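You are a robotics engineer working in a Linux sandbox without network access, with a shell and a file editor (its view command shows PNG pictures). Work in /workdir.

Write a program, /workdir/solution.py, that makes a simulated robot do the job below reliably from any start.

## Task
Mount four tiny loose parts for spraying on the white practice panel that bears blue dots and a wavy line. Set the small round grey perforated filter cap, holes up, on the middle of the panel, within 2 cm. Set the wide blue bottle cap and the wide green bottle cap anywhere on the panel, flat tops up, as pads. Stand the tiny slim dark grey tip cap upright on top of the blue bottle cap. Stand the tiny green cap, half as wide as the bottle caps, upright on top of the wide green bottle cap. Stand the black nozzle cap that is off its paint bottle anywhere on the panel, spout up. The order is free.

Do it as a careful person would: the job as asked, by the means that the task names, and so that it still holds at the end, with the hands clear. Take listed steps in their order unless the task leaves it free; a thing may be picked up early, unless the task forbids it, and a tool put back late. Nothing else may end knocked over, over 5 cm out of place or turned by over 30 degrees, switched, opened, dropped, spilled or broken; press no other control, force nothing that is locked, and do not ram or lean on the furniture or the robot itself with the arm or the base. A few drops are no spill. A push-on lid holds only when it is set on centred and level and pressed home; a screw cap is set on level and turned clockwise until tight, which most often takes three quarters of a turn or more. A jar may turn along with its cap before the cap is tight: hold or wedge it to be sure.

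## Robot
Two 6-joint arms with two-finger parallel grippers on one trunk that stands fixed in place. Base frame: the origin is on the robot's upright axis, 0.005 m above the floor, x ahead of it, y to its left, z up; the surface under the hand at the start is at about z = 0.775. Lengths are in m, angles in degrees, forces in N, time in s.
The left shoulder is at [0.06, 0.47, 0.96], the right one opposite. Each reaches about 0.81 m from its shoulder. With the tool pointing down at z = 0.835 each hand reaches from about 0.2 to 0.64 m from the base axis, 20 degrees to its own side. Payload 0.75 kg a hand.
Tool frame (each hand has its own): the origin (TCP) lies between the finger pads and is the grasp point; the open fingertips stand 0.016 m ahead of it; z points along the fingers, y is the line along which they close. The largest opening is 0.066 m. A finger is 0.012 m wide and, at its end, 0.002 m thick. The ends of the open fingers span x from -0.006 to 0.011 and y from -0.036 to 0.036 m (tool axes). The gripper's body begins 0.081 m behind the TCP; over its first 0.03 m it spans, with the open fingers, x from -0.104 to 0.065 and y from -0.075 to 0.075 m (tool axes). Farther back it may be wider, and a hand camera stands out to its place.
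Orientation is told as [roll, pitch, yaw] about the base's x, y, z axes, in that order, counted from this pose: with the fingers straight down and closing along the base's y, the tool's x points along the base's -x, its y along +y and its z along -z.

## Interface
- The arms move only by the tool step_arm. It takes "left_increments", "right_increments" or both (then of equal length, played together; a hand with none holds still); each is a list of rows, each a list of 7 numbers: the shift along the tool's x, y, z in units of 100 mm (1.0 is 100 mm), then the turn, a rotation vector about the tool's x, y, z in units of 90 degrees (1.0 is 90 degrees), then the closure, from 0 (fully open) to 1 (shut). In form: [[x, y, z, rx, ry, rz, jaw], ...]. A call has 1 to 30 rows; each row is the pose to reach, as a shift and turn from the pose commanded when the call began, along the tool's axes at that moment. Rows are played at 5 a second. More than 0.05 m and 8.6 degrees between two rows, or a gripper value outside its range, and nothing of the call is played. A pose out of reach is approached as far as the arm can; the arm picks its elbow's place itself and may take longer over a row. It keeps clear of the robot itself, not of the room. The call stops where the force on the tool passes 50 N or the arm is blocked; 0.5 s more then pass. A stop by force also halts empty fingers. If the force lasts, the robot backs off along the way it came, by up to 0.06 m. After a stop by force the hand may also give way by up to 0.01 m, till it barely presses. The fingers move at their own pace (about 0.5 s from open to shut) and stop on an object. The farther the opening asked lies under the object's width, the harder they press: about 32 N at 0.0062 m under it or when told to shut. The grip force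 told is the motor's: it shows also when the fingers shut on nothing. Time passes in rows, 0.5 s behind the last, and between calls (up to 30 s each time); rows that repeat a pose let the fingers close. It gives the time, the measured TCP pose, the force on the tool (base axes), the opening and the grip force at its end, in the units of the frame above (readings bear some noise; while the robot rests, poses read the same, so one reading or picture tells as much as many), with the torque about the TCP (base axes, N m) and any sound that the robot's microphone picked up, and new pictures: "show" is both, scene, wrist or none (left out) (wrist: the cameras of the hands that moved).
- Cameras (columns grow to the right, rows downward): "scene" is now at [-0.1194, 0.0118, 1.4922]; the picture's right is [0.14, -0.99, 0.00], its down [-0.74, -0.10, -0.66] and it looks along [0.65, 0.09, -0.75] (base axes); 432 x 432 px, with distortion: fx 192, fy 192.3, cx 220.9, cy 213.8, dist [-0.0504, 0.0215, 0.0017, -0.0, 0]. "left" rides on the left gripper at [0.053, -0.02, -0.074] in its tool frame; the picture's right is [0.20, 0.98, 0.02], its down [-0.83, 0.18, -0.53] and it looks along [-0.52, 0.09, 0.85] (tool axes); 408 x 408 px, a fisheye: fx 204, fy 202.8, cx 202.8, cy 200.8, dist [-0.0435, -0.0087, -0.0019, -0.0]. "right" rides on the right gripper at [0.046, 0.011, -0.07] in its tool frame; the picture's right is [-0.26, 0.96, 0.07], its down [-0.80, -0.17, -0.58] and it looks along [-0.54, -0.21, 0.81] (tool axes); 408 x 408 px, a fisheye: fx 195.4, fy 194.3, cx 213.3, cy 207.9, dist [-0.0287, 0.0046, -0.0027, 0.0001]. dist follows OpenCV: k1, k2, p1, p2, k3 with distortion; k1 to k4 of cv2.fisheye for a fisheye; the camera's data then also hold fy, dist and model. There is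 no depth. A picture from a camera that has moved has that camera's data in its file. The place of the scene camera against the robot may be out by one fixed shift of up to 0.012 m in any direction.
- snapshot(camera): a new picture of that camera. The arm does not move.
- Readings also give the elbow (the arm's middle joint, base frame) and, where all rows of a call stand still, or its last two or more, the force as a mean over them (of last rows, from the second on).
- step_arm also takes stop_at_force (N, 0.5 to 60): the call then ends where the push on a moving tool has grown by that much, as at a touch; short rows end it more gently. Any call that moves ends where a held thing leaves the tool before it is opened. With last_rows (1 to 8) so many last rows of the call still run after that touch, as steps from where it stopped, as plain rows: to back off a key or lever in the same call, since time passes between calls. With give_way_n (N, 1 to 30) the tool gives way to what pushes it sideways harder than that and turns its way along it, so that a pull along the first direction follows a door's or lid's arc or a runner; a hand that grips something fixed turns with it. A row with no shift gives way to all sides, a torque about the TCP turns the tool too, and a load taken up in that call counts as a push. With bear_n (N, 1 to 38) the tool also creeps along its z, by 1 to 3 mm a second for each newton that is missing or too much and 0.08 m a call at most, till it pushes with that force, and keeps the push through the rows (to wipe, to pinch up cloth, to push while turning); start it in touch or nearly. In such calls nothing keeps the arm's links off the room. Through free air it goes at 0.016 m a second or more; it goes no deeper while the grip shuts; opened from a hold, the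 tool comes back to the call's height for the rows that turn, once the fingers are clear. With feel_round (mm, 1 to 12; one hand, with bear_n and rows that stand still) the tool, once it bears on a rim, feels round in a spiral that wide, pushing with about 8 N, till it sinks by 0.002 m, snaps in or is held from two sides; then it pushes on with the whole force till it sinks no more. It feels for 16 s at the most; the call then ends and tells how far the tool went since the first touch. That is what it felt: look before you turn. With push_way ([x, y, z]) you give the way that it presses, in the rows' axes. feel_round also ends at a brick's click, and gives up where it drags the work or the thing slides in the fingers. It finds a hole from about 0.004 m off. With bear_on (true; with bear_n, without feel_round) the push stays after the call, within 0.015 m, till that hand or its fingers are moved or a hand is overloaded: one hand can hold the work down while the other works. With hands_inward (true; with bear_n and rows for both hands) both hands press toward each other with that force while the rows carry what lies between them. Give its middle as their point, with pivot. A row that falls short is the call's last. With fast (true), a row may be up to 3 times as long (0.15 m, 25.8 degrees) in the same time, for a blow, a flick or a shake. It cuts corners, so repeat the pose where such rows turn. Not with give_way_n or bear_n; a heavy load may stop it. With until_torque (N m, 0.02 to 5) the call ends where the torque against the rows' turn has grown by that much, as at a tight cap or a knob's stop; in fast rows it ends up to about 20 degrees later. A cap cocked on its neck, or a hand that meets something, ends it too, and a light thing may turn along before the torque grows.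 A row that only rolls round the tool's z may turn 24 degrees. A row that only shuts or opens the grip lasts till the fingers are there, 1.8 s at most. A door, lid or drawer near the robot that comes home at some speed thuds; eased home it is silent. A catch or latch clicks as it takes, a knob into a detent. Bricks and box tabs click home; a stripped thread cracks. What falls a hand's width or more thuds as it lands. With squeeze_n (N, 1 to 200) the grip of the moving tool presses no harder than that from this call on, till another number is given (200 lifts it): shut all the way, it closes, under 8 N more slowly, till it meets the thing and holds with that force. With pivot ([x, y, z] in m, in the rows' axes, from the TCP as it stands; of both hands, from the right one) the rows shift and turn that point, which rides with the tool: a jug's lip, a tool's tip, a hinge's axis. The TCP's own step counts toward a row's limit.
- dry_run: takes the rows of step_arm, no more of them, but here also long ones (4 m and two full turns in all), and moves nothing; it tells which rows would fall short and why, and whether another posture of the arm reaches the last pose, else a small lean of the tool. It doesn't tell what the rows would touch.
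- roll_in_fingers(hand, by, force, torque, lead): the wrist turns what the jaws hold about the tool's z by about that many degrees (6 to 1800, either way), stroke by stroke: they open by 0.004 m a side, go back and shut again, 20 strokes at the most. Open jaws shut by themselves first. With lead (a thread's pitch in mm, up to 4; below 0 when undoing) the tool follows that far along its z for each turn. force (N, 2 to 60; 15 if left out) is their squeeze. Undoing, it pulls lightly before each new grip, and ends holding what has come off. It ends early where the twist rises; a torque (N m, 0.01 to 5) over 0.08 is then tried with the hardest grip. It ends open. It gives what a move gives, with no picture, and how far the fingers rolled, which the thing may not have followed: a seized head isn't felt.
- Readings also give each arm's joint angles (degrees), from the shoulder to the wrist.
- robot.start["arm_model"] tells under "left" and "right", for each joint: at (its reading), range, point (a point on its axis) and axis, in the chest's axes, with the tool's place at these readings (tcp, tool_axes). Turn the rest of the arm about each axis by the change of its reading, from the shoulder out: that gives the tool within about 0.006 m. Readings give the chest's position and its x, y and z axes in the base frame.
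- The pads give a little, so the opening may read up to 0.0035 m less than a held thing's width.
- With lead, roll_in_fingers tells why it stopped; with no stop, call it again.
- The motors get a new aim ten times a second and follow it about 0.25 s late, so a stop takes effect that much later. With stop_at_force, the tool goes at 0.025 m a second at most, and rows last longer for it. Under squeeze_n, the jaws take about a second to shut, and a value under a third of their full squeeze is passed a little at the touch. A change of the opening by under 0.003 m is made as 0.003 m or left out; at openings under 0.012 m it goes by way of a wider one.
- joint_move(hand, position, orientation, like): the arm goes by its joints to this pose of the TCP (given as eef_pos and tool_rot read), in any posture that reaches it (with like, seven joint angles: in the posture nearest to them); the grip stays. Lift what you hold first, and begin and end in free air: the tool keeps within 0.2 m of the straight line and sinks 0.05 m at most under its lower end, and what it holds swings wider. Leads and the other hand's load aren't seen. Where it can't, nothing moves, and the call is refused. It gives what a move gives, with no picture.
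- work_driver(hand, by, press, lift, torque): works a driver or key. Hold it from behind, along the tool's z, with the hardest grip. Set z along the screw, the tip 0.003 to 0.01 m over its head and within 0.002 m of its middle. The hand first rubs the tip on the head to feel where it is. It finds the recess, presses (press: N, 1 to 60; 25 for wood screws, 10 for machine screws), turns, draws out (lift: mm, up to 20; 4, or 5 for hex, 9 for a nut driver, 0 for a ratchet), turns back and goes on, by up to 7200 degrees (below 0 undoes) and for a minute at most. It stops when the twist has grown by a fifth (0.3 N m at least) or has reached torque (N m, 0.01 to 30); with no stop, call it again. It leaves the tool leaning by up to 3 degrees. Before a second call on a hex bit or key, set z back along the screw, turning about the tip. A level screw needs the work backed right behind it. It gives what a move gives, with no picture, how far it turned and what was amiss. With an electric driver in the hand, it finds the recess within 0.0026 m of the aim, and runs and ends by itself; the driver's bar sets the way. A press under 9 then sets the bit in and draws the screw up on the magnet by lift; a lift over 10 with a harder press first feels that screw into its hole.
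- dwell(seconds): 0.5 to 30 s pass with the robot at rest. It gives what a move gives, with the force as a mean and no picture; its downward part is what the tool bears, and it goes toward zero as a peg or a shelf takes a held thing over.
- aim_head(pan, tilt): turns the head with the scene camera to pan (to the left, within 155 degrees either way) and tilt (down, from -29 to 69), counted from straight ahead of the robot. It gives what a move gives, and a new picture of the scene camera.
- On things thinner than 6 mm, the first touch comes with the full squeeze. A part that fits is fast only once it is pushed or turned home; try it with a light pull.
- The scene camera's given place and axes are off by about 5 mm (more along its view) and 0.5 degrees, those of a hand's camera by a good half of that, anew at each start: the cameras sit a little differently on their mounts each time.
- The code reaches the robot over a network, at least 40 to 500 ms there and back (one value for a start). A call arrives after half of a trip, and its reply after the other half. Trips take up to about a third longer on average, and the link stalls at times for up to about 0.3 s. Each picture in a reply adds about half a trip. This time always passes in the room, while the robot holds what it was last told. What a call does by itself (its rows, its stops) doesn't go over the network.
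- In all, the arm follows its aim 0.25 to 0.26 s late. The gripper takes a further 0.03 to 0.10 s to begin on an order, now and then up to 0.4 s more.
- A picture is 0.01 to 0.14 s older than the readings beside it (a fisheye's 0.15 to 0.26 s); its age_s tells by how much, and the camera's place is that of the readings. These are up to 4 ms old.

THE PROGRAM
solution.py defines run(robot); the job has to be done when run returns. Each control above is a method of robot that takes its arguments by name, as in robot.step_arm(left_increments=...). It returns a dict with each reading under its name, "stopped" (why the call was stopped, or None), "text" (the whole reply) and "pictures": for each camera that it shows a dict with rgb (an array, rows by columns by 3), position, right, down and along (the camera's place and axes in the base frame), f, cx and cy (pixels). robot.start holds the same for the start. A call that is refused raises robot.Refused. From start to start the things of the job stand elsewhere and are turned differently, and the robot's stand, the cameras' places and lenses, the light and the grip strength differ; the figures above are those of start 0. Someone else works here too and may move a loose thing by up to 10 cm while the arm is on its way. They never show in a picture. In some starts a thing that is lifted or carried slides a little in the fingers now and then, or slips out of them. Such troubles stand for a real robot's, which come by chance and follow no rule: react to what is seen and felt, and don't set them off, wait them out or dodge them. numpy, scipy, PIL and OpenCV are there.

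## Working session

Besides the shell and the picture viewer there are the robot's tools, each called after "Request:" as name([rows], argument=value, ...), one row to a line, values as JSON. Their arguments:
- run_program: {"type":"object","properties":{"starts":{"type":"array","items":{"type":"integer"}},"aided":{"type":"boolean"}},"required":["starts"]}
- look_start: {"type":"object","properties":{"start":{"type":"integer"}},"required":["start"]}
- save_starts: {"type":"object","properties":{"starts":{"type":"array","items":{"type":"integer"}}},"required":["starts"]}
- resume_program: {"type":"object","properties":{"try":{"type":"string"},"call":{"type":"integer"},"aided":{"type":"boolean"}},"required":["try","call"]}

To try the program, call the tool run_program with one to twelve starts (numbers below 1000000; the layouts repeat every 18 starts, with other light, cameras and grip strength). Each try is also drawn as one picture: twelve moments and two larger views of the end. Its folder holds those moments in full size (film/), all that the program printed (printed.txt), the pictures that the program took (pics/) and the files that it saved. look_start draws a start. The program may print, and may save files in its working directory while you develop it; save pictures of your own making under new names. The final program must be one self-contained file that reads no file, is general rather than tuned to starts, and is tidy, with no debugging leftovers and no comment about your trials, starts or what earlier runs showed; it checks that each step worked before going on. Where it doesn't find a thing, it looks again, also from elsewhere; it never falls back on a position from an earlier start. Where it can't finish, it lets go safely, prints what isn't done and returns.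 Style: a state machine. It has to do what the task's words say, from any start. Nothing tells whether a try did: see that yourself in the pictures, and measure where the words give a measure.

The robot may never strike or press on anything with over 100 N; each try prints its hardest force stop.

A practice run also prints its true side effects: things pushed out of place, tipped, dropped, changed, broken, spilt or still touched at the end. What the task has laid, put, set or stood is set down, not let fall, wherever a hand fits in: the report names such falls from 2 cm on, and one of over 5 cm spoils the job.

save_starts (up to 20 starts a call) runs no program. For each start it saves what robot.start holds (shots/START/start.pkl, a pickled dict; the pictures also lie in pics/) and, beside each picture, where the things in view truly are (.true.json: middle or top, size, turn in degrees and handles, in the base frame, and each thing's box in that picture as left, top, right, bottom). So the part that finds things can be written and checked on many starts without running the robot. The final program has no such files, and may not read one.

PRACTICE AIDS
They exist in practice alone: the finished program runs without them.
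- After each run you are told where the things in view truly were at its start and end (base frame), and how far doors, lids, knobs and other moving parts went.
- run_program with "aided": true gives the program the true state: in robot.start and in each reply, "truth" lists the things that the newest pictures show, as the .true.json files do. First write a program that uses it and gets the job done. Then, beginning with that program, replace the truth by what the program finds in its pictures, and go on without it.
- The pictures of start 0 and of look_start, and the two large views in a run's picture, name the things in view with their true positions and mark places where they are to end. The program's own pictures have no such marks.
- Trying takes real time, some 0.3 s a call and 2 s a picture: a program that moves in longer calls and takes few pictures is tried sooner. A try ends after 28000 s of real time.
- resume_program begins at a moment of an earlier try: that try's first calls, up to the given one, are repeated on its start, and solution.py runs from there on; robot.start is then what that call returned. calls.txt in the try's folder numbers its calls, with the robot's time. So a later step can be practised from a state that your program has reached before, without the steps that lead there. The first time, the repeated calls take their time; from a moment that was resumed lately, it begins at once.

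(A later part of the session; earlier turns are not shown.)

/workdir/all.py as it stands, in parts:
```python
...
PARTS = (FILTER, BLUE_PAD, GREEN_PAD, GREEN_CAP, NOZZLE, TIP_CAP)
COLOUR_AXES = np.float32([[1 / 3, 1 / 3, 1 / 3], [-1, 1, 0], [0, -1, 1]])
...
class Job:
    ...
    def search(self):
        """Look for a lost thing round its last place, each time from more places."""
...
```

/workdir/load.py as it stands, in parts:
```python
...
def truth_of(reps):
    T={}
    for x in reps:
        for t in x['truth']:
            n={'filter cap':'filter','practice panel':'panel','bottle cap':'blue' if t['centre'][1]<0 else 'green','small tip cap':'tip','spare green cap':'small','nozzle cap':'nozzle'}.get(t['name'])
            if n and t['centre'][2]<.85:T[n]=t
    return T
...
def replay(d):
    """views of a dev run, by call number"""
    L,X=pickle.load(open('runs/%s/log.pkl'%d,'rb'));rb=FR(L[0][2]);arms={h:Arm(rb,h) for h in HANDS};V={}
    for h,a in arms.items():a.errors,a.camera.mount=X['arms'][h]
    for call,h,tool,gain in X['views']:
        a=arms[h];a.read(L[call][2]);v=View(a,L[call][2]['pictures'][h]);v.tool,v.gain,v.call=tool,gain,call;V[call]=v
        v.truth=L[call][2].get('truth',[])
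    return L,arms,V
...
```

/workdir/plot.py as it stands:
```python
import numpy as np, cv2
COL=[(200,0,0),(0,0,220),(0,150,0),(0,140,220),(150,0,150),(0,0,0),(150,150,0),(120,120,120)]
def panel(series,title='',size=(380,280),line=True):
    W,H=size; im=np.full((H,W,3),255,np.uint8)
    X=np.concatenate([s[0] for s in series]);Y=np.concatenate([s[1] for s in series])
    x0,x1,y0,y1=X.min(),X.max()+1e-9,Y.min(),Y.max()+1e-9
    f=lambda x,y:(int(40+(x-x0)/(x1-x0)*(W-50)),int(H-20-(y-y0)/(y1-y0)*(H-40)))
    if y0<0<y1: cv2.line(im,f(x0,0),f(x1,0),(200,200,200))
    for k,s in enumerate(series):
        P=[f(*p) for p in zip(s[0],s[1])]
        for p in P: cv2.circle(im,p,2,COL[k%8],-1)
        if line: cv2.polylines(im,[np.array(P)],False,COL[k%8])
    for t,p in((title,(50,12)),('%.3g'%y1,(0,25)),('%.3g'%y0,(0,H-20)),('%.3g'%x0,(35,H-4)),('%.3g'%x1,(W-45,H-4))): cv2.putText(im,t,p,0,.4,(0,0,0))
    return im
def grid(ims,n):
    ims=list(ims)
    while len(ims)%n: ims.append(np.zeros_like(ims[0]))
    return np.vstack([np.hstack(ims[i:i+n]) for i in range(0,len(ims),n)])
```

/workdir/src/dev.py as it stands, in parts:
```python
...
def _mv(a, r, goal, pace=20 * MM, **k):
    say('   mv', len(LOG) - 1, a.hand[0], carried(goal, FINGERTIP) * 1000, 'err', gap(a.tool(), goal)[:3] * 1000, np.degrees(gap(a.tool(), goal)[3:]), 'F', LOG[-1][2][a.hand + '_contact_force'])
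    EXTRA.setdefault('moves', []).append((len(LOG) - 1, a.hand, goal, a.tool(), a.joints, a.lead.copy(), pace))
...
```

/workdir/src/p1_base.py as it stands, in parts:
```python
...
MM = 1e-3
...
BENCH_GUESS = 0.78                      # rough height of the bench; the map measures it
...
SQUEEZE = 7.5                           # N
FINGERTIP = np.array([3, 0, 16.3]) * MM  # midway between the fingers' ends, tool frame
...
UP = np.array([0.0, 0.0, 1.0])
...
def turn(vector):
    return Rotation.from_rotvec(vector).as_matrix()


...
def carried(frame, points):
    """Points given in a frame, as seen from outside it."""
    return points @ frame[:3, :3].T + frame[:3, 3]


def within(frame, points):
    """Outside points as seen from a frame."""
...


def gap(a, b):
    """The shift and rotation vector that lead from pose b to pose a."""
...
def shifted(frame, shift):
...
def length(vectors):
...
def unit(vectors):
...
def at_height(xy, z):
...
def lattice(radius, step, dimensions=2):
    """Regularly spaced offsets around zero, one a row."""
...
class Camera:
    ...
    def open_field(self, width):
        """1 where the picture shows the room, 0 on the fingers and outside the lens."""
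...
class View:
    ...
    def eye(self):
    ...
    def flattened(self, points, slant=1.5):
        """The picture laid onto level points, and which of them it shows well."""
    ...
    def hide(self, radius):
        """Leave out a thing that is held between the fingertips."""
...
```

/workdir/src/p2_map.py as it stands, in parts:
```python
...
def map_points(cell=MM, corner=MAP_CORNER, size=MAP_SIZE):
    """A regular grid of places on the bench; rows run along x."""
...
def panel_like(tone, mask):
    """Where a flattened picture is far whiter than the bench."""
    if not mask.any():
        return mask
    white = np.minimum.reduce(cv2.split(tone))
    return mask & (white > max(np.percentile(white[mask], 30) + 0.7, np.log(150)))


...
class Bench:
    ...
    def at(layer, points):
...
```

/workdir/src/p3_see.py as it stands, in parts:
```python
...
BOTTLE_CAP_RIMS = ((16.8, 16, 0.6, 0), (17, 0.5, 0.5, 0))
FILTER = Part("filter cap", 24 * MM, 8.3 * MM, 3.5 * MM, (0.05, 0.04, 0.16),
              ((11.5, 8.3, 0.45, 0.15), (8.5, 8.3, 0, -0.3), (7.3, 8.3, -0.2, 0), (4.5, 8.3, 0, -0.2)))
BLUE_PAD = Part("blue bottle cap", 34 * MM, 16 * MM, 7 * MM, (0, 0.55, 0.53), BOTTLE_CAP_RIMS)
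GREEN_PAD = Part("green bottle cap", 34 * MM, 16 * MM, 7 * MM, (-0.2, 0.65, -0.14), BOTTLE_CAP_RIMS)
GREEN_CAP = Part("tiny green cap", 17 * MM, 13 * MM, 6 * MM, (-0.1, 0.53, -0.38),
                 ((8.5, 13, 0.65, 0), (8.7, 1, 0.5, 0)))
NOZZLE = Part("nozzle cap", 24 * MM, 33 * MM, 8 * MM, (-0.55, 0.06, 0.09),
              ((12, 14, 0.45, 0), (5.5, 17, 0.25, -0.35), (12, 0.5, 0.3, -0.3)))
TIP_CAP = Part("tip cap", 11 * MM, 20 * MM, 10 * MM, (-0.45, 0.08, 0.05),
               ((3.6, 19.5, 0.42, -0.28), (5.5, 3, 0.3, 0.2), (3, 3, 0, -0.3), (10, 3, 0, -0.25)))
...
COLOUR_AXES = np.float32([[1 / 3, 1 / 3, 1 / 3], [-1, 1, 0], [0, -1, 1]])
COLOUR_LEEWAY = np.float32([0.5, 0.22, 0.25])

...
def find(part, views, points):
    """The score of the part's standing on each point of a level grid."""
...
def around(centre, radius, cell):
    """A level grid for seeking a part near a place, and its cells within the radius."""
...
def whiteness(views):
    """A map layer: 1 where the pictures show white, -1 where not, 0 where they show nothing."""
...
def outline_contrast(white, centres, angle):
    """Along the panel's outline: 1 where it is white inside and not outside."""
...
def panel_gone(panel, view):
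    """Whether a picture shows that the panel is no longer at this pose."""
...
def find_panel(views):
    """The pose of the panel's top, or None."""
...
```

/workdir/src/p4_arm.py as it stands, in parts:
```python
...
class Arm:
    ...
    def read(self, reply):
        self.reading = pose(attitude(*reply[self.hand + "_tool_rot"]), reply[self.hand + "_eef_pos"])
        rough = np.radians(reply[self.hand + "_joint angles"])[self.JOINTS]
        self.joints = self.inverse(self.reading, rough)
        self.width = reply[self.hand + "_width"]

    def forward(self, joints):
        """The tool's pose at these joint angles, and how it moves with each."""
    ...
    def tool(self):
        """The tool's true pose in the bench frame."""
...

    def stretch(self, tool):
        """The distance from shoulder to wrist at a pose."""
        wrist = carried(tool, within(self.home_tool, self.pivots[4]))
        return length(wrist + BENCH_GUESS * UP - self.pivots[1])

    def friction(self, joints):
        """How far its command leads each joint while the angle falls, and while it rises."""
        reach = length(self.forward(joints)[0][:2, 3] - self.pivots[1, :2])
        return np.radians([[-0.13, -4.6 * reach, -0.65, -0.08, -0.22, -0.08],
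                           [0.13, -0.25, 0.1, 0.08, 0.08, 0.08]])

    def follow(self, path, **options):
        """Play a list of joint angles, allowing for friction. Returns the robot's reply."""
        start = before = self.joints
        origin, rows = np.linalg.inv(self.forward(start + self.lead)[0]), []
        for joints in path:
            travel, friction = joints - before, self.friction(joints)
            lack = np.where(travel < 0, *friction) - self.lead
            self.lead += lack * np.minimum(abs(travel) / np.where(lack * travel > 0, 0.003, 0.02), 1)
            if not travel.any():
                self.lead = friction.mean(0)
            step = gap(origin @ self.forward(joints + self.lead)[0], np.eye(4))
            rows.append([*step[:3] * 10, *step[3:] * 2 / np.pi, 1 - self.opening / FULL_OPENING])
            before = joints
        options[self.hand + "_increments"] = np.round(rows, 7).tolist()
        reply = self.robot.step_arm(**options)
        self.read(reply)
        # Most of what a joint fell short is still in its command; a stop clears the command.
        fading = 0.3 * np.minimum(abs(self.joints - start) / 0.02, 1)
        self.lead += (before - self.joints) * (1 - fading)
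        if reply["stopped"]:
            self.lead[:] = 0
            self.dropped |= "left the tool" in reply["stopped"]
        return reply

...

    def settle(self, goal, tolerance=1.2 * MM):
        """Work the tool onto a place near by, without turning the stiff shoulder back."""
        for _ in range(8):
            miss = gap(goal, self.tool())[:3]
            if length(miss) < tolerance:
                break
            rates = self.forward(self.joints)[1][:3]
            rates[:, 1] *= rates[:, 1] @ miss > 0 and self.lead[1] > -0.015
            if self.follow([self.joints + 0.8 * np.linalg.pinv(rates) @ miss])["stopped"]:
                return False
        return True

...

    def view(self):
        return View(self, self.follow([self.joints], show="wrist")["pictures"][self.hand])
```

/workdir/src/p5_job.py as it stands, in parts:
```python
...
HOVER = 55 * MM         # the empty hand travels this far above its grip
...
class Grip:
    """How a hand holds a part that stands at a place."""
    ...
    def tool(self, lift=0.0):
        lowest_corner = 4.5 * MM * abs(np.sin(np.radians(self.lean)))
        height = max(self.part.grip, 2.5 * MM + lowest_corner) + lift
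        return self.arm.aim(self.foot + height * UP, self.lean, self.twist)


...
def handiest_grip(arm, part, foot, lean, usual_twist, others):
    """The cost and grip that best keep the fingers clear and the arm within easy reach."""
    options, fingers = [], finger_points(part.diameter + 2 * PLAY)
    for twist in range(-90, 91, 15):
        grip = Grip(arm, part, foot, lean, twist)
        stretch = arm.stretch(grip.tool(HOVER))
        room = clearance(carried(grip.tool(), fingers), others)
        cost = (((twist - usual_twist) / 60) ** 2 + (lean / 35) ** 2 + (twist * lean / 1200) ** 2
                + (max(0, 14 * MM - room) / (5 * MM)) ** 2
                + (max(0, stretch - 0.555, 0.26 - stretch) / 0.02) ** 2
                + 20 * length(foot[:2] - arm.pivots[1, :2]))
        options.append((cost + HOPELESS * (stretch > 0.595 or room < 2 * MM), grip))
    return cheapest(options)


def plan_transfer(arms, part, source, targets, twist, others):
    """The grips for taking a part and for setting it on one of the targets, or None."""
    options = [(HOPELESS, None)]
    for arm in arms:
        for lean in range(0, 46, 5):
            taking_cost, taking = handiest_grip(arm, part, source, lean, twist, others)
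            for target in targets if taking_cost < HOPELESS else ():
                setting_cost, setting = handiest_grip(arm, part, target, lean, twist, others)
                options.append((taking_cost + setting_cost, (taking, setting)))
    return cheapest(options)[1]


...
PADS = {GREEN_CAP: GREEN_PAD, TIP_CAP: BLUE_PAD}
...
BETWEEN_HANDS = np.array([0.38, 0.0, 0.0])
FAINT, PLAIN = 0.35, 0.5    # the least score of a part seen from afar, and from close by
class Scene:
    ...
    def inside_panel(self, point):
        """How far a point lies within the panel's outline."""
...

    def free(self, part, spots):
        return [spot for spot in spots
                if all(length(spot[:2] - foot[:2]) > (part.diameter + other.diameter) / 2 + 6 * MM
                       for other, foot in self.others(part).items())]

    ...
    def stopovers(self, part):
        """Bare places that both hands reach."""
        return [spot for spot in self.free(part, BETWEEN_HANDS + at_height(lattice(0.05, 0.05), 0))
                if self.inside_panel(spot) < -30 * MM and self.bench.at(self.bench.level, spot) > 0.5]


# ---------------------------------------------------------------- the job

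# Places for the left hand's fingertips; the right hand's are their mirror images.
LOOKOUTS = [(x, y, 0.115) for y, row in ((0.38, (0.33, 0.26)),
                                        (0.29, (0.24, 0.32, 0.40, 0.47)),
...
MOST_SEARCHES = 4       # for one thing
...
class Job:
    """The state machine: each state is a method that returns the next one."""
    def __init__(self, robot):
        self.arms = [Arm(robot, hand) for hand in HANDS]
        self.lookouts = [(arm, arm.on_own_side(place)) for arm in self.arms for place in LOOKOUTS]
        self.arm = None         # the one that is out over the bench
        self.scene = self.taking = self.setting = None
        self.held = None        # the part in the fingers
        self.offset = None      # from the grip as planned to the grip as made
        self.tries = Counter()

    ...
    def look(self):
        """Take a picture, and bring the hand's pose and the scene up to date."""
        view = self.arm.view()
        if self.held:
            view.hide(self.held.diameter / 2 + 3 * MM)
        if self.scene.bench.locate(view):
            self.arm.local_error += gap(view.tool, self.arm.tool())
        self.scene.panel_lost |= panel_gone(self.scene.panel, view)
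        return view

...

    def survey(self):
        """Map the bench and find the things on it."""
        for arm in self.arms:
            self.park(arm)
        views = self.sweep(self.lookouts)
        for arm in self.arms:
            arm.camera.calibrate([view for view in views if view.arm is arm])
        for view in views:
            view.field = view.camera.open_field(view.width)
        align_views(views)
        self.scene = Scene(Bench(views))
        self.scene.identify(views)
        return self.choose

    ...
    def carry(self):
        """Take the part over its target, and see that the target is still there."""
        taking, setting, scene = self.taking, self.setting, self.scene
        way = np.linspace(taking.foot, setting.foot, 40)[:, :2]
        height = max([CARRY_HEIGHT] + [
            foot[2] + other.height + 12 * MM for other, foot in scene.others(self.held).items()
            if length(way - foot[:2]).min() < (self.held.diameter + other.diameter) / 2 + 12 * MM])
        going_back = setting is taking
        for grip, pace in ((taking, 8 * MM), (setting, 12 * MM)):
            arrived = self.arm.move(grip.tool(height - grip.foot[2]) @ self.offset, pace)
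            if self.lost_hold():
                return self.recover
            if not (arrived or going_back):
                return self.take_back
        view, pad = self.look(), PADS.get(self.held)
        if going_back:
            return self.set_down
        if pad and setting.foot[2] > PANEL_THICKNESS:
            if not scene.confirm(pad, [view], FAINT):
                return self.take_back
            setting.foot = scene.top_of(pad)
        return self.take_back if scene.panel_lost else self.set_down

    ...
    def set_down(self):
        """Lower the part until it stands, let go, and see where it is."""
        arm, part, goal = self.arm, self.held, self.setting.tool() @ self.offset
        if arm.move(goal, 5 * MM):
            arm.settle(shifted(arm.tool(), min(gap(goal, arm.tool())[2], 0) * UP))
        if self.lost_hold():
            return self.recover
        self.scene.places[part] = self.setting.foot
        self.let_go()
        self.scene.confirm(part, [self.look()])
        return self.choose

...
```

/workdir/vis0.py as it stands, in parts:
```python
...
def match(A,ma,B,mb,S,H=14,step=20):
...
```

View /workdir/v/a.png

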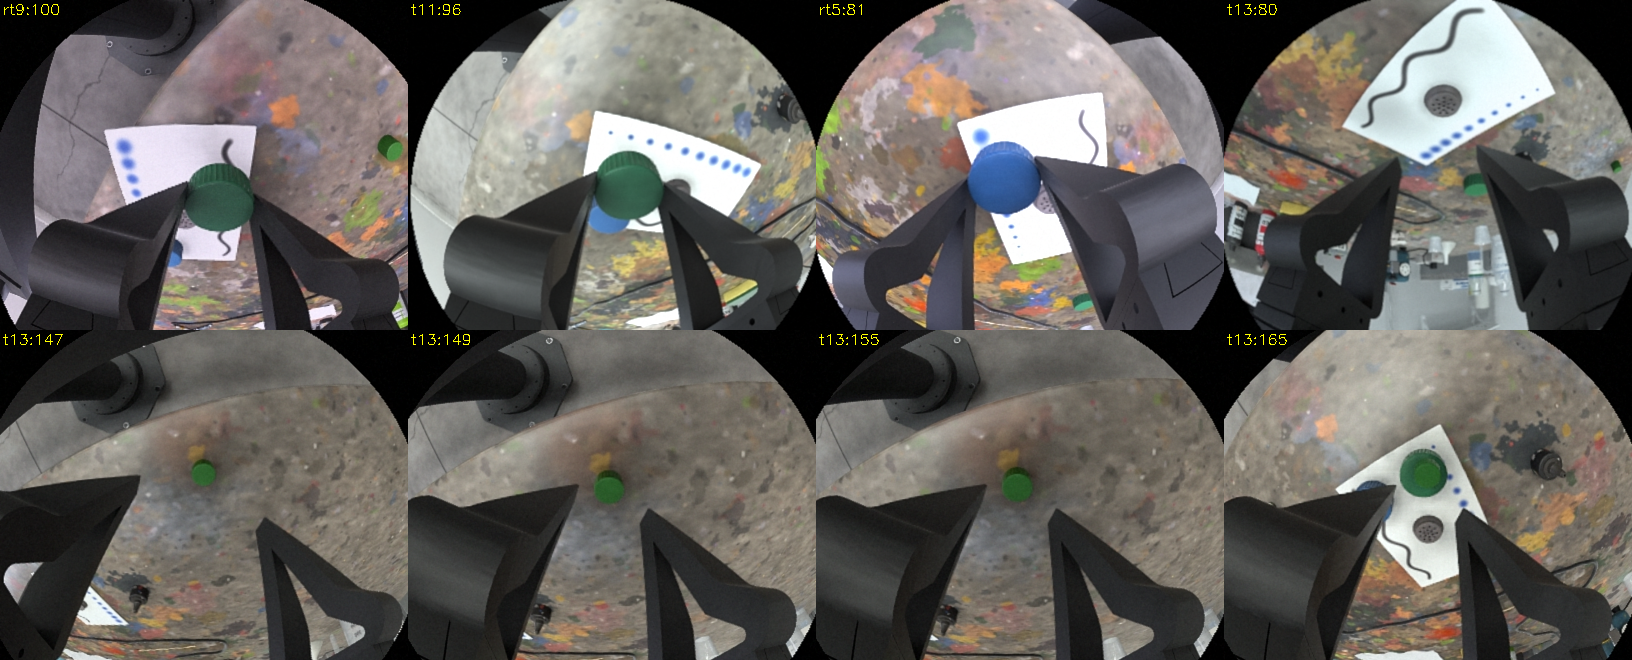

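```bash
cd /workdir && cat > c8.py <<'EOF'
# colours of parts in close views + panel whiteness
from load import *
import re
KEY={p.name:p for p in PARTS};R={};W=[]
for d in sorted(glob.glob('runs/01[34]*/log.pkl')):
    d=d[5:-8];L,arms,V=replay(d);call=None
    for l in open('runs/%s/dev.txt'%d):
        m=re.match(r'   look (\d+)',l)
        if m:
            call=int(m[1]);v=V[call]
            pa=[t for t in v.truth if t['name']=='practice panel']
            if pa and length(pa[0]['centre'][:2]-v.tool[:2,3])<.1:
                P=at_height(map_points(3*MM),.003);tone,mask=v.flattened(P);w=tone.min(2);dist=length(P[...,:2]-pa[0]['centre'][:2])
                a=w[mask&(dist<.05)];b=w[mask&(dist>.1)&(dist<.14)]
                if len(a)>50:W.append((np.percentile(a,75),np.percentile(b,95),np.percentile(w[mask],30),v.gain.min(),int(d.split('t')[-1]),call))
        m=re.match(r'   find (.*) 1 \[(.*)\] (\S+)',l)
        if m and float(m[3])>.55:
            p=KEY[m[1]];c=np.array(m[2].split(),float)/1000;v=V[call];r,h=p.rims[0][:2];a=np.linspace(0,6.28,30)
            t,k=v.flattened(c+np.c_[.45*r*np.cos(a),.45*r*np.sin(a),h+0*a]*MM,2)
            if k.sum()>20:R.setdefault(p,[]).append((t[k]-v.gain).mean(0)@COLOUR_AXES.T)
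    del L,V
for p,v in R.items():print(p.name,len(v),p.colour,'\n',np.percentile(v,[0,5,50,95,100],axis=0).T)
W=np.array(W);pickle.dump(W,open('v/W.pkl','wb'))
pc=lambda x:np.percentile(x,[0,2,10,50,90,98,100])
print('panel',np.exp(pc(W[:,0])),'bench95',np.exp(pc(W[:,1])));print('rel30 panel',pc(W[:,0]-W[:,2]),'bench',pc(W[:,1]-W[:,2]));print('relgain panel',pc(W[:,0]-W[:,3]),'bench',pc(W[:,1]-W[:,3]));print('diff',pc(W[:,0]-W[:,1]))
print(W[((W[:,4]==9)&(W[:,5]==100))|((W[:,4]==11)&(W[:,5]==96))|((W[:,4]==5)&(W[:,5]==81))|((W[:,4]==13)&(W[:,5]==80))])
EOF
python3 c8.py
```

```text
Traceback (most recent call last):
  File "/workdir/c8.py", line 15, in <module>
    if len(a)>50:W.append((np.percentile(a,75),np.percentile(b,95),np.percentile(w[mask],30),v.gain.min(),int(d.split('t')[-1]),call))
                                               ~~~~~~~~~~~~~^^^^^^
IndexError: index -1 is out of bounds for axis 0 with size 0
```

```bash
cd /workdir && sed -i 's/if len(a)>50:/if len(a)>50 and len(b)>50:/' c8.py && python3 c8.py
```

```text
filter cap 58 (0.05, 0.04, 0.16) 
 [[-0.28 -0.19 -0.04  0.13  0.16]
 [-0.01  0.    0.05  0.11  0.11]
 [ 0.07  0.09  0.13  0.23  0.24]]
blue bottle cap 78 (0, 0.55, 0.53) 
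 [[-0.34 -0.32 -0.13  0.01  0.02]
 [ 0.39  0.44  0.55  0.67  0.7 ]
 [ 0.36  0.4   0.49  0.6   0.61]]
green bottle cap 92 (-0.2, 0.65, -0.14) 
 [[-0.8  -0.59 -0.37 -0.08  0.07]
 [ 0.5   0.54  0.66  0.73  0.8 ]
 [-0.42 -0.29 -0.17 -0.08 -0.02]]
tiny green cap 51 (-0.1, 0.53, -0.38) 
 [[-0.61 -0.57 -0.36 -0.05  0.11]
 [ 0.5   0.53  0.62  0.71  0.75]
 [-0.63 -0.58 -0.48 -0.31 -0.26]]
nozzle cap 49 (-0.55, 0.06, 0.09) 
 [[-0.89 -0.85 -0.62 -0.42 -0.28]
 [-0.    0.01  0.05  0.12  0.15]
 [-0.    0.01  0.07  0.14  0.17]]
tip cap 54 (-0.45, 0.08, 0.05) 
 [[-0.91 -0.83 -0.65 -0.49 -0.37]
 [ 0.05  0.05  0.1   0.15  0.17]
 [-0.    0.02  0.07  0.17  0.18]]
panel [ 88.12 166.94 197.12 236.   264.02 264.58 264.84] bench95 [ 79.    95.62 105.73 136.25 172.08 207.56 241.39]
rel30 panel [0.01 0.63 0.71 0.91 1.07 1.2  1.29] bench [0.12 0.15 0.25 0.37 0.51 0.58 0.7 ]
relgain panel [0.06 0.62 0.69 0.85 1.01 1.07 1.11] bench [-0.13  0.11  0.22  0.33  0.44  0.51  0.56]
diff [-0.31  0.21  0.32  0.5   0.73  0.88  1.17]
[[  5.58   5.39   4.93   4.94  11.    96.  ]
 [  5.49   5.05   4.67   4.75  13.    80.  ]
 [  5.58   5.31   4.86   4.87   5.    81.  ]
 [  5.45   5.     4.78   4.75   9.   100.  ]]
```

```bash
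cd /workdir && cat > c9.py <<'EOF'
# per transfer: slide in fingers, panel drag
import re,sys,glob,pickle,numpy as np
np.set_printoptions(precision=1,suppress=True)
for d in sorted(glob.glob('runs/%s*/log.pkl'%sys.argv[1])):
    L,X=pickle.load(open(d,'rb'));txt=open(d.replace('log.pkl','dev.txt')).read()
    def pan(c):
        p=[t['centre'][:2] for t in L[c][2].get('truth',[]) if t['name']=='practice panel'];return np.array(p[0])*1000 if p else np.nan*np.ones(2)
    for blk in txt.split('APPROACH')[1:]:
        blk=blk.split('CHOOSE')[0]
        if 'SET_DOWN' not in blk or 'TAKE_BACK' in blk:continue
        head=blk.split('\n')[0];g=blk.split('GRASP')[1].split('CARRY')[0];c=blk.split('CARRY')[1].split('SET_DOWN')[0];s=blk.split('SET_DOWN')[1]
        key={'filter':'fi','blue':'bo','green':'bo','tiny':'sm','nozzle':'no','tip':'tip'}[head.split()[1]]
        z0=re.findall(r'\| %s \[.*?\] foot (\S+)'%key,blk.split('GRASP')[0])
        m=re.search(r'look (\d+).*tips \[(.*?)\]',c);c1=int(m[1]);tz=float(m[2].split()[2]);f=re.findall(r'\| %s \[.*?\] foot (\S+) tilt (\S+)'%key,c)
        if not f or not z0:continue
        f=max(f)
        m=re.search(r'mv (\d+) . \[(.*?)\] err \[(.*?)\]',s);gz=float(m[2].split()[2])-(19 if key in('sm','tip') else 3);n=int(re.search(r'fingers (\d+)',s)[1])-int(m[1])-1
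        c2=int(re.findall(r'look (\d+)',s)[-1]);drag=pan(c2)-pan(c1);slide=tz-(float(f[0])-float(z0[0]))-gz
        if np.hypot(*drag)>1.5 or abs(slide)>2 or n>3 or float(f[1])>2:print(d[9:-8],head,'slide %.1f tilt %s'%(slide,f[1]),'errz',m[3].split()[2],'settles',n,'drag',drag,re.search(r'-> (.*)',g)[1])
EOF
python3 c9.py 014; python3 c9.py 013
```

```text
start13  t=107 filter cap right 30 0 0 slide 1.6 tilt 1 errz -0.3 settles 0 drag [-6.  5.] 22.9 6.4
start13  t=221 blue bottle cap right 15 0 0 slide 3.9 tilt 0 errz 2.7 settles 8 drag [1. 1.] 32.8 9.3
start14  t=178 green bottle cap left 0 0 0 slide 5.7 tilt 0 errz 6.3 settles 8 drag [ 0. -6.] 38.8 0.1
start15  t=166 green bottle cap left 15 0 -15 slide 6.5 tilt 1 errz 6. settles 8 drag [ 2. -3.] 32.9 5.7
start16  t=240 nozzle cap left 25 0 -30 slide 1.3 tilt 0 errz 1.3 settles 6 drag [ 0. -2.] 23.5 7.1
start17  t=80 filter cap right 10 0 0 slide 2.7 tilt 2 errz 2.1 settles 5 drag [ 0. -1.] 27.7 0.1
start17  t=170 green bottle cap left 0 0 -15 slide 8.4 tilt 2 errz 7.1 settles 8 drag [ 3. -3.] 34.7 0.0
start4  t=90 filter cap right 5 0 0 slide 1.4 tilt 4 errz 1. settles 0 drag [0. 0.] 23.1 7.0
start4  t=181 green bottle cap left 0 0 0 slide 1.6 tilt 0 errz 1.5 settles 6 drag [ 0. -1.] 34.2 0.1
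start6  t=204 tiny green cap left 0 0 0 slide 2.8 tilt 1 errz 2.4 settles 6 drag [ 1. -1.] 18.2 0.0
start1  t=271 blue bottle cap right 0 0 0 slide 1.4 tilt 0 errz 2.3 settles 9 drag [0. 1.] 33.3 0.3
start1  t=451 tip cap right 0 0 0 slide 2.1 tilt 0 errz 1.7 settles 5 drag [-1.  0.] 12.9 0.0
start10  t=347 filter cap right 20 0 0 slide 2.7 tilt 1 errz 1.9 settles 9 drag [0. 0.] 23.2 5.8
start10  t=583 nozzle cap left 10 0 0 slide 2.1 tilt 0 errz 1.8 settles 9 drag [0. 0.] 23.9 1.3
start19  t=157 green bottle cap left 0 0 0 slide 3.6 tilt 0 errz 3.9 settles 9 drag [-1. -2.] 33.5 0.4
start19  t=199 tiny green cap left 0 0 0 slide -0.7 tilt 0 errz -0.9 settles 5 drag [0. 0.] 17.4 3.6
start20  t=137 filter cap right 10 0 0 slide 2.3 tilt 1 errz 3. settles 9 drag [0. 0.] 23.1 6.2
start20  t=262 tiny green cap left 0 0 0 slide 0.3 tilt 0 errz 1.3 settles 4 drag [0. 0.] 16.8 3.2
start8  t=70 filter cap right 25 0 0 slide -0.1 tilt 0 errz -0.3 settles 3 drag [-1.  2.] 24.0 0.0
```

```bash
cd /workdir && cat > c10.py <<'EOF'
from load import *
import re
E=[];S=[]
for f in sorted(glob.glob('runs/01[34]*/dev.txt')):
    t=open(f).read()
    for m in re.finditer(r'GRASP.*\n   mv (\d+) . \[(.*?)\] err \[(.*?)\].*F \[(.*)\]\n   fingers (\d+)',t):E.append([*map(float,m[3].split()),float(m[4].split(',')[2]),int(m[5])-int(m[1])-1,int(f.split('start')[1][:-8])])
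    for m in re.finditer(r'SET_DOWN.*\n   mv (\d+) . \[(.*?)\] err \[(.*?)\].*F \[(.*)\]',t):S.append([*map(float,m[3].split()),float(m[4].split(',')[2])])
E=np.array(E);S=np.array(S);print(len(E),np.percentile(E,[0,2,10,50,90,98,100],axis=0).T);print(E[np.argsort(-E[:,2])[:6]]);print(S[np.argsort(-S[:,2])[:14]]);print(np.percentile(S,[0,2,10,50,90,98,100],axis=0).T)
for d,h,r in (('014_start13','right',range(61,74)),):
    L,arms,V=replay(d);a=arms[h]
    for c in r:
        a.read(L[c][2]);print(c,np.degrees(a.joints),carried(a.tool(),FINGERTIP)*1000,L[c][2][h+'_contact_force'],np.array(L[c][1][h+'_increments'][-1][:3])*100)
t=open('runs/014_start17/dev.txt').read();c0=int(re.findall(r'SET_DOWN.*\n   mv (\d+)',t)[2]);L,arms,V=replay('014_start17');h='left';a=arms[h]
for c in range(c0,c0+11):
    a.read(L[c][2]);print(c,np.degrees(a.joints),carried(a.tool(),FINGERTIP)*1000,L[c][2][h+'_contact_force'],np.array(L[c][1][h+'_increments'][-1][:3])*100)
EOF
python3 c10.py
```

```text
117 [[-2.5  -1.3  -0.54  0.4   1.2   1.84  2.1 ]
 [-2.2  -1.4  -1.   -0.1   0.84  1.14  2.2 ]
 [-2.   -0.94 -0.14  1.2   2.54  3.17  9.3 ]
 [ 3.6   4.23  4.86  5.7   6.6   7.37  8.1 ]
 [ 0.    0.    0.    1.    2.    6.04  8.  ]
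 [ 1.    1.    2.6  10.   17.8  20.   20.  ]]
[[ 1.1 -1.4  9.3  8.1  8.  15. ]
 [ 1.7 -1.2  8.   5.6  8.  13. ]
 [ 1.2 -1.3  3.2  6.8  1.   4. ]
 [ 0.9 -1.5  3.1  6.7  1.   5. ]
 [ 0.6 -0.9  3.   6.7  1.   1. ]
 [-0.4 -0.5  2.9  6.   1.   1. ]]
[[ 2.  -0.9  7.1 13.2]
 [ 0.8 -1.5  6.3  9.7]
 [ 1.1 -1.8  6.   8.9]
 [ 0.8 -0.9  3.9  8.6]
 [ 1.1  0.9  3.5  5.5]
 [ 0.7 -0.1  3.5  5.7]
 [ 0.8 -0.8  3.2  6.1]
 [ 0.4 -0.1  3.1  5.3]
 [-0.2 -0.6  3.   7.6]
 [ 0.9  0.6  2.7  5.6]
 [ 0.4  0.4  2.7  9.2]
 [ 1.9  0.   2.6  5.8]
 [ 1.6 -0.8  2.6  5.8]
 [-0.2  0.2  2.4  6.3]]
[[-3.7  -1.37 -0.65  0.3   1.25  2.    2.2 ]
 [-2.1  -1.8  -1.05 -0.1   0.95  1.37  2.1 ]
 [-1.   -0.74  0.    1.2   2.6   5.37  7.1 ]
 [ 2.4   2.99  4.5   5.6   6.7   9.55 13.2 ]]
61 [ 40.92  -2.41 140.34   5.9   11.01   0.78] [ 322.5  -234.91   62.17] [1.9, 1.8, -6.0] [-0.38  1.3   1.17]
62 [ 40.26   4.33 141.53  16.2    3.3   -9.73] [ 325.34 -234.88   28.99] [1.0, -1.6, 7.1] [23.97 -6.74 33.09]
63 [ 40.02   4.26 141.55  18.82   3.41 -12.82] [ 325.64 -235.57   29.19] [-6.3, -2.3, -4.8] [-7.86 -0.16 -3.45]
64 [ 40.63   7.43 141.51  20.69   1.11 -14.13] [ 323.96 -234.49   13.82] [4.6, -0.9, 5.6] [20.44  3.68 22.  ]
65 [ 40.88   7.74 140.92  13.01   0.5   -5.69] [ 328.   -230.66   15.5 ] [-8.2, -7.1, 5.4] [-14.58   2.97   0.64]
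66 [ 40.71   7.98 140.91  22.14   1.23 -14.98] [ 325.56 -231.99   12.92] [3.5, 0.7, 3.3] [13.11 -2.52  0.48]
67 [ 40.77   8.32 141.     8.96   1.44  -1.53] [ 324.44 -234.85    9.83] [4.4, 0.4, 4.0] [ 2.8  -0.19  0.94]
68 [ 41.11   8.63 140.89   0.01   2.06   8.67] [ 322.48 -235.9     7.34] [-8.1, -8.0, 3.5] [-4.46  1.8   0.98]
69 [ 41.53   8.82 140.32  -9.87   2.08  19.23] [ 325.2  -232.59    8.82] [-9.3, -9.0, 3.6] [-3.95  1.81  0.73]
70 [ 41.75   8.94 140.34 -14.56   2.62  24.16] [ 323.81 -234.13    7.19] [0.3, 2.0, 3.6] [ 8.26 -1.45  0.41]
71 [ 41.83   8.95 140.47 -14.16   2.57  23.93] [ 322.75 -234.22    6.68] [0.0, 2.4, 4.8] [1.08 0.9  0.31]
72 [ 41.9    8.99 140.46 -16.12   2.57  25.86] [ 322.78 -234.19    6.51] [1.2, 2.2, 4.8] [-0.2   0.6   0.26]
73 [ 41.99   8.93 140.41 -17.99   3.91  27.16] [ 321.41 -237.94    5.19] [2.0, -2.3, 0.4] [-6.95 -1.12 -5.74]
102 [ 50.7   38.75  78.55  -0.47  62.33 -13.82] [373.74  84.07  16.64] [3.3, -3.1, 13.2] [ 2.91 -1.24 41.3 ]
103 [ 50.73  38.84  78.4   -0.53  62.17 -13.87] [374.49  83.03  16.53] [-4.0, 6.0, 15.0] [-3.33  0.83  0.99]
104 [ 50.71  38.8   78.46  -0.53  61.74 -13.88] [375.46  82.03  16.61] [-3.7, 5.1, 14.1] [0.56 0.04 2.2 ]
105 [ 50.69  38.79  78.5   -0.48  61.51 -13.92] [375.88  81.58  16.5 ] [0.4, 0.9, 17.2] [ 1.46 -0.4   1.86]
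106 [ 50.69  38.81  78.48  -0.48  61.53 -13.92] [375.88  81.48  16.51] [3.0, -2.8, 16.9] [ 1.11 -0.35  1.19]
107 [ 50.71  38.84  78.43  -0.48  61.54 -13.9 ] [375.88  81.28  16.41] [6.1, -7.2, 18.8] [ 0.91 -0.25  0.95]
108 [ 50.72  38.66  78.8   -0.51  61.03 -13.87] [375.94  81.22  16.29] [0.4, 0.5, 17.6] [0.85 0.01 0.86]
109 [ 50.72  38.66  78.8   -0.51  61.03 -13.87] [375.94  81.22  16.29] [3.3, -4.0, 19.1] [ 0.91 -0.03  0.4 ]
110 [ 50.72  38.66  78.8   -0.51  61.03 -13.87] [375.94  81.22  16.29] [3.6, -4.9, 18.2] [0.74 0.   0.41]
111 [ 50.71  39.48  79.28  -0.51  60.98 -13.89] [372.82  85.23   6.97] [2.0, -2.7, -5.2] [-11.07   3.38 -24.34]
112 [ 50.76  34.68  76.57  -0.58  68.46 -13.77] [372.66  85.33  61.54] [-0.1, 0.4, -9.8] [ -0.4    0.46 -61.43]
```

```bash
cd /workdir
python3 - <<'EOF'
s=open('src/p2_map.py').read()
s=s.replace("30) + 0.7, np.log(150)","30) + 0.55, np.log(140)")
open('src/p2_map.py','w').write(s)
s=open('src/p3_see.py').read()
s=s.replace("8.3 * MM, 3.5 * MM, (0.05, 0.04, 0.16)","8.3 * MM, 3 * MM, (0, 0.05, 0.15)")
s=s.replace("16 * MM, 7 * MM, (0, 0.55, 0.53)","16 * MM, 4.5 * MM, (-0.1, 0.55, 0.5)")
s=s.replace("16 * MM, 7 * MM, (-0.2, 0.65, -0.14)","16 * MM, 4.5 * MM, (-0.3, 0.65, -0.17)")
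s=s.replace("13 * MM, 6 * MM, (-0.1, 0.53, -0.38)","13 * MM, 4 * MM, (-0.27, 0.6, -0.45)")
s=s.replace("33 * MM, 8 * MM, (-0.55, 0.06, 0.09)","33 * MM, 4.5 * MM, (-0.55, 0.06, 0.09)")
s=s.replace("(-0.45, 0.08, 0.05)","(-0.5, 0.09, 0.06)").replace("[0.5, 0.22, 0.25]","[0.55, 0.23, 0.26]")
open('src/p3_see.py','w').write(s)

s=open('src/p4_arm.py').read()
i=s.index('    def stretch(');j=s.index('    def friction(')
s=s[:i]+'''    def posture(self, tool):
        """The distance from shoulder to wrist at a pose, and the wrist's bend in degrees."""
        shoulder, elbow, wrist = self.pivots[[1, 2, 4]]
        span = carried(tool, within(self.home_tool, wrist)) + BENCH_GUESS * UP - shoulder
        upper, fore, stretch = length(np.array([elbow - shoulder, wrist - elbow, span]))
        dip = np.arccos(min((fore ** 2 + stretch ** 2 - upper ** 2) / (2 * fore * stretch), 1))
        forearm = turn(dip * unit(np.cross(UP, span))) @ unit(span)
        return stretch, np.degrees(np.arccos(forearm @ tool[:3, 2]))

'''+s[j:]
s=s.replace('''        self.width = reply[self.hand + "_width"]
''','''        self.width, self.squeeze = reply[self.hand + "_width"], reply[self.hand + "_finger_force"]
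''')
i=s.index('    def settle(');j=s.index('    def view(')
s=s[:i]+'''    def settle(self, goal, nudges=8):
        """Work the tool onto a place near by, without turning the stiff shoulder back."""
        for _ in range(nudges):
            miss = gap(goal, self.tool())[:3]
            if length(miss) < 1.2 * MM:
                break
            rates = self.forward(self.joints)[1][:3]
            rates[:, 1] *= rates[:, 1] @ miss > 0 and self.lead[1] > -0.015
            if self.follow([self.joints + 0.8 * np.linalg.pinv(rates) @ miss])["stopped"]:
                return False
        return True

    def rest(self, **options):
        """Hold still, with no push left in the joints."""
        return self.follow([self.joints], **options)

    def set_fingers(self, opening):
        """Move the fingers, and wait until they are there or press on something."""
        self.opening, self.dropped = opening, False
        for _ in range(5):
            self.rest(squeeze_n=SQUEEZE)
            if self.width > opening - 3 * MM if opening else self.squeeze > SQUEEZE / 2:
                break

'''+s[j:]
s=s.replace('self.follow([self.joints], show="wrist")','self.rest(show="wrist")')
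open('src/p4_arm.py','w').write(s)

s=open('src/p5_job.py').read()
s=s.replace("lowest_corner = 4.5 * MM","lowest_corner = 7.5 * MM")
s=s.replace('''        stretch = arm.stretch(grip.tool(HOVER))
''','''        stretch, bend = arm.posture(grip.tool(HOVER))[0], arm.posture(grip.tool())[1]
''')
s=s.replace('''                + 20 * length(foot''','''                + (max(0, 28 - bend) / 8) ** 2
                + 20 * length(foot''')
s=s.replace("(stretch > 0.595 or room < 2 * MM)","(stretch > 0.595 or bend < 14 or room < 2 * MM)")
s=s.replace("for lean in range(0, 46, 5):","for lean in range(0, 26 if part.height < 10 * MM else 36, 5):")
i=s.index('        return [spot for spot in self.free(part, BETWEEN');j=s.index('\n\n\n# ---------------------------------------------------------------- the job')
s=s[:i]+'''        spots = [spot for spot in self.free(part, BETWEEN_HANDS + at_height(lattice(0.12, 0.02), 0), 25 * MM)
                 if self.inside_panel(spot) < -35 * MM
                 and self.bench.at(self.bench.level, spot[:2] + lattice(0.04, 0.02)).min() > 0.5]
        return sorted(spots, key=lambda spot: spot[0] + 1.5 * abs(spot[1]))[:3]'''+s[j:]
s=s.replace("def free(self, part, spots):","def free(self, part, spots, room=6 * MM):").replace("other.diameter) / 2 + 6 * MM","other.diameter) / 2 + room")
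s=s.replace('''        self.scene.panel_lost |= panel_gone(self.scene.panel, view)
''','''        if self.tries["search", "panel"] < MOST_SEARCHES:
            self.scene.panel_lost |= panel_gone(self.scene.panel, view)
''')
s=s.replace('''        self.held = None
        self.arm.set_fingers(''','''        self.held = None
        self.arm.rest()
        self.arm.set_fingers(''')
s=s.replace('''        view, pad = self.look(), PADS.get(self.held)
''','''        view, pad = self.look(), PADS.get(self.held)
        self.offset[:3, 3] += self.slide(view) * view.tool[2, :3]
''')
s=s.replace('''    def survey(self):''','''    def slide(self, view):
        """How far the held part has slid down in the fingers, at the least."""
        grip = self.taking
        foot = carried(view.tool, within(grip.tool() @ self.offset, grip.foot))
        view.field = view.camera.open_field(view.width)
        points, near = around(foot, 9 * MM, MM / 2)
        scores = find(grip.part, [view], points) * near
        seeming_shift = points.reshape(-1, 3)[scores.argmax()] - foot
        sight = view.eye[:3, 3] - foot - grip.part.rims[0][1] * MM * UP
        share = seeming_shift[:2] @ sight[:2] / (sight[:2] @ sight[:2])
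        self.dbg = (scores.max(), 1000 * sight[2] * share / (1 - share))
        return max(sight[2] * share / (1 - share) - 1.5 * MM, 0) * (scores.max() > PLAIN)

    def survey(self):''')
s=s.replace('''            arm.settle(shifted(arm.tool(), min(gap(goal, arm.tool())[2], 0) * UP))
''','''            arm.settle(shifted(arm.tool(), np.clip(gap(goal, arm.tool())[2], -3 * MM, 0) * UP), 1)
''')
open('src/p5_job.py','w').write(s)
EOF
cat > c11.py <<'EOF'
# offline: slide measure, panel verdict
from load import *
import re
KEY={'filter':(FILTER,'fi'),'blue':(BLUE_PAD,'bo'),'green':(GREEN_PAD,'bo'),'tiny':(GREEN_CAP,'sm'),'nozzle':(NOZZLE,'no'),'tip':(TIP_CAP,'tip')};R={};PG=[]
for d in sorted(glob.glob('runs/01[34]*/log.pkl'))[int(sys.argv[1])::2]:
    d=d[5:-8];L,arms,V=replay(d);txt=open('runs/%s/dev.txt'%d).read()
    pn=find_panel(list(V.values())[:24]);an=np.arctan2(pn[1,0],pn[0,0]);rr=[]
    for blk in txt.split('APPROACH')[1:]:
        blk=blk.split('CHOOSE')[0]
        if 'SET_DOWN' not in blk:continue
        hd=blk.split('\n')[0].split();part,key=KEY[hd[1]];c=blk.split('CARRY')[1]
        z0=re.findall(r'\| %s \[.*?\] foot (\S+)'%key,blk.split('GRASP')[0]);m=re.search(r'look (\d+)',c);v=V[int(m[1])];f=re.findall(r'\| %s \[.*?\] foot (\S+) tilt'%key,c.split('SET_DOWN')[0])
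        g=blk.split('GRASP')[1];foot=np.array(re.search(r'mv \d+ . \[(.*?)\]',g)[1].split(),float)*[MM,MM,0];cf=int(re.search(r'fingers (\d+)',g)[1])
        v0=V[int(re.findall(r'look (\d+)',blk.split('GRASP')[0])[-1])];a=v.arm;a.read(L[v0.call][2]);a.local_error=a.local_error*0;a.local_error+=gap(v0.tool,a.tool());a.read(L[cf][2])
        J=Job.__new__(Job);J.taking=Grip(a,part,foot,int(hd[-3]),int(hd[-2]));J.offset=np.linalg.inv(J.taking.tool())@a.tool();J.offset[1,3]=0
        v.hide(part.diameter/2+.003);ct,seen=outline_contrast(whiteness([v]),pn[:3,3],an);rr.append('%.2f/%d'%(ct@seen/seen.sum(),seen.sum()))
        J.slide(v)
        if f and z0:
            true=carried(v.tool,within(J.taking.tool()@J.offset,foot))[2]*1000-(float(max(f))-float(z0[0]));R.setdefault(hd[1],[]).append((*J.dbg,true,int(hd[-3])))
    print(d,*rr);del L,V
for k,v in R.items():print(k,' | '.join('%.2f %.1f %.1f L%d'%x for x in v))
EOF
(python3 c11.py 0 > o0 2>&1 & python3 c11.py 1 > o1 2>&1; wait); cat o0 o1
```

```text
013_start1 1.00/33 1.00/22 1.00/22 1.00/18 0.89/31 0.95/21
013_start19 1.00/31 1.00/21 1.00/20 0.99/17 0.84/31 0.99/18
013_start3 0.99/23 0.99/18 1.00/22 0.94/19 0.84/31 1.00/19
013_start8 0.63/30 0.90/20 1.00/26 0.69/23 0.92/27 0.74/21
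014_start12 1.00/32 1.00/26 1.00/19 0.99/20 0.84/26 0.99/20
014_start14 1.00/30 0.99/29 1.00/25 0.45/17 0.45/20 0.31/12
014_start16 0.99/29 1.00/19 1.00/20 0.93/17 0.86/21 1.00/17
014_start2 1.00/30 1.00/20 1.00/24 0.95/23 0.88/17 0.99/17
014_start5 0.99/21 1.00/29 1.00/29 1.00/20 0.89/18 0.89/19 0.80/32 0.95/21
014_start9 1.00/30 0.99/21 0.90/20 0.95/20 0.93/23 0.88/18 0.95/20
filter 0.55 0.0 -0.1 L0 | 0.37 -0.0 0.3 L0 | 0.44 -0.3 0.3 L15 | 0.36 0.0 -0.1 L25 | 0.44 -1.0 -0.4 L15 | 0.28 4.8 -0.1 L10 | 0.51 0.6 -0.5 L0 | 0.51 -0.0 -0.2 L10 | 0.53 -1.1 -0.2 L15 | 0.53 0.0 0.4 L0
blue 0.51 -0.5 1.4 L0 | 0.87 0.5 -0.2 L0 | 0.82 -0.3 0.7 L10 | 0.71 -1.2 0.6 L20 | 0.65 -1.8 -0.3 L0 | 0.70 -0.6 0.7 L0 | 0.73 0.9 -0.2 L0 | 0.64 -0.0 -0.1 L0 | 0.77 -0.2 0.7 L0 | 0.73 2.2 0.8 L0 | 0.88 0.6 -0.3 L0 | 0.79 0.5 0.3 L0
green 0.88 -0.5 0.3 L0 | 0.61 1.1 3.6 L0 | 0.79 -0.1 0.8 L0 | 0.96 1.2 -0.3 L0 | 0.89 -0.4 -0.1 L0 | 0.67 2.6 5.7 L0 | 0.53 0.0 0.1 L20 | 0.68 -0.5 0.1 L0 | 0.92 -0.1 -0.2 L0 | 0.77 0.4 -0.1 L10 | 0.86 -0.3 -0.2 L10 | 0.77 -0.3 -0.6 L10 | 0.67 -0.1 1.7 L10 | 0.91 -0.0 -1.1 L10
tiny 0.40 0.1 -0.6 L0 | 0.30 0.6 -0.7 L0 | 0.48 -0.6 0.2 L0 | 0.63 0.4 0.4 L0 | 0.61 0.4 0.1 L0 | 0.65 6.7 -1.3 L0 | 0.74 0.4 -0.4 L15 | 0.87 7.5 0.1 L0 | 0.78 0.6 -0.8 L0
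nozzle 0.97 -0.0 -0.1 L0 | 0.77 -1.1 -0.8 L0 | 0.92 -0.6 0.4 L0 | 0.93 1.3 0.7 L0 | 0.93 0.3 0.4 L5 | 0.75 -0.0 -1.4 L5 | 1.26 0.7 1.2 L25 | 0.80 -0.5 -0.4 L0 | 1.11 -0.6 -1.1 L0
tip 1.09 2.2 2.0 L0 | 0.58 1.1 -0.5 L0 | 0.97 1.7 0.4 L0 | 0.55 -1.4 0.2 L20 | 0.99 -0.0 0.3 L0 | 0.90 0.1 0.2 L0 | 0.89 -1.0 -0.3 L0 | 1.20 1.1 -0.7 L0 | 0.88 -0.2 0.5 L0
013_start10 0.99/19 0.99/16 0.96/25 1.00/24 0.78/27 0.95/19
013_start20 0.99/28 1.00/20 0.98/23 0.99/20 0.63/24 1.00/16
013_start7 0.99/29 0.99/25 1.00/20 0.86/19 1.00/15 1.00/22
014_start11 1.00/15 1.00/17 0.92/26 0.92/26 -0.00/19
014_start13 1.00/23 -0.07/16 -0.17/17 -0.51/9 -0.45/10 -0.58/18
014_start15 1.00/32 1.00/23 1.00/19 0.95/21 0.86/15 1.00/22
014_start17 1.00/32 1.00/24 1.00/25 0.75/24 0.67/27 0.79/19
014_start4 1.00/32 0.99/25 0.99/23 0.99/20 0.83/30 1.00/19
014_start6 1.00/31 1.00/20 1.00/20 0.93/23 1.00/22 0.99/24
filter 0.39 -0.1 2.7 L20 | 0.39 3.0 2.4 L10 | 0.41 -0.0 -0.3 L10 | 0.50 -0.9 0.8 L20 | 0.34 -0.5 1.6 L30 | 0.42 -0.4 0.1 L5 | 0.43 2.9 2.7 L10 | 0.34 1.2 1.4 L5 | 0.54 0.3 0.1 L25
blue 0.74 -0.9 0.7 L10 | 0.78 -0.6 0.8 L0 | 0.84 -1.2 0.3 L10 | 0.84 0.4 0.7 L10 | 0.58 0.9 3.9 L15 | 0.69 -1.1 -0.1 L0 | 0.75 -0.5 0.6 L0 | 0.64 0.6 0.2 L0 | 0.83 -0.5 0.8 L20
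green 0.93 0.4 -0.0 L5 | 0.84 -1.1 -0.6 L0 | 0.89 -1.7 -1.2 L10 | 0.89 0.4 0.2 L5 | 0.85 -0.5 0.2 L5 | 0.72 0.1 1.0 L5 | 0.81 -0.6 0.1 L0 | 0.20 6.3 6.5 L15 | 0.66 11.8 8.5 L0 | 0.59 0.0 1.7 L0 | 0.82 0.0 -0.7 L5
tiny 0.79 1.6 0.6 L0 | 0.51 1.3 0.4 L0 | 0.81 2.3 -1.2 L0 | 0.50 10.2 0.4 L0 | 0.50 0.0 -0.4 L15 | 0.68 -0.0 -0.2 L0 | 0.66 0.6 0.3 L0 | 0.69 2.2 2.7 L0
nozzle 0.80 -1.4 2.1 L10 | 0.86 -0.0 -0.6 L0 | 0.75 -0.7 -0.6 L25 | 0.48 -1.3 0.6 L5 | 0.00 2.2 0.1 L35 | 0.71 -0.6 0.1 L0 | 0.67 -0.0 -0.0 L0 | 1.09 -0.0 -0.6 L20
tip 0.84 2.0 0.6 L10 | 0.61 1.3 -0.6 L0 | 0.64 1.7 0.2 L5 | 0.73 2.3 0.5 L10 | 1.09 0.6 -0.0 L0 | 0.67 0.6 -1.0 L0 | 0.99 -1.3 -0.1 L0 | 0.57 1.0 -0.0 L20
```

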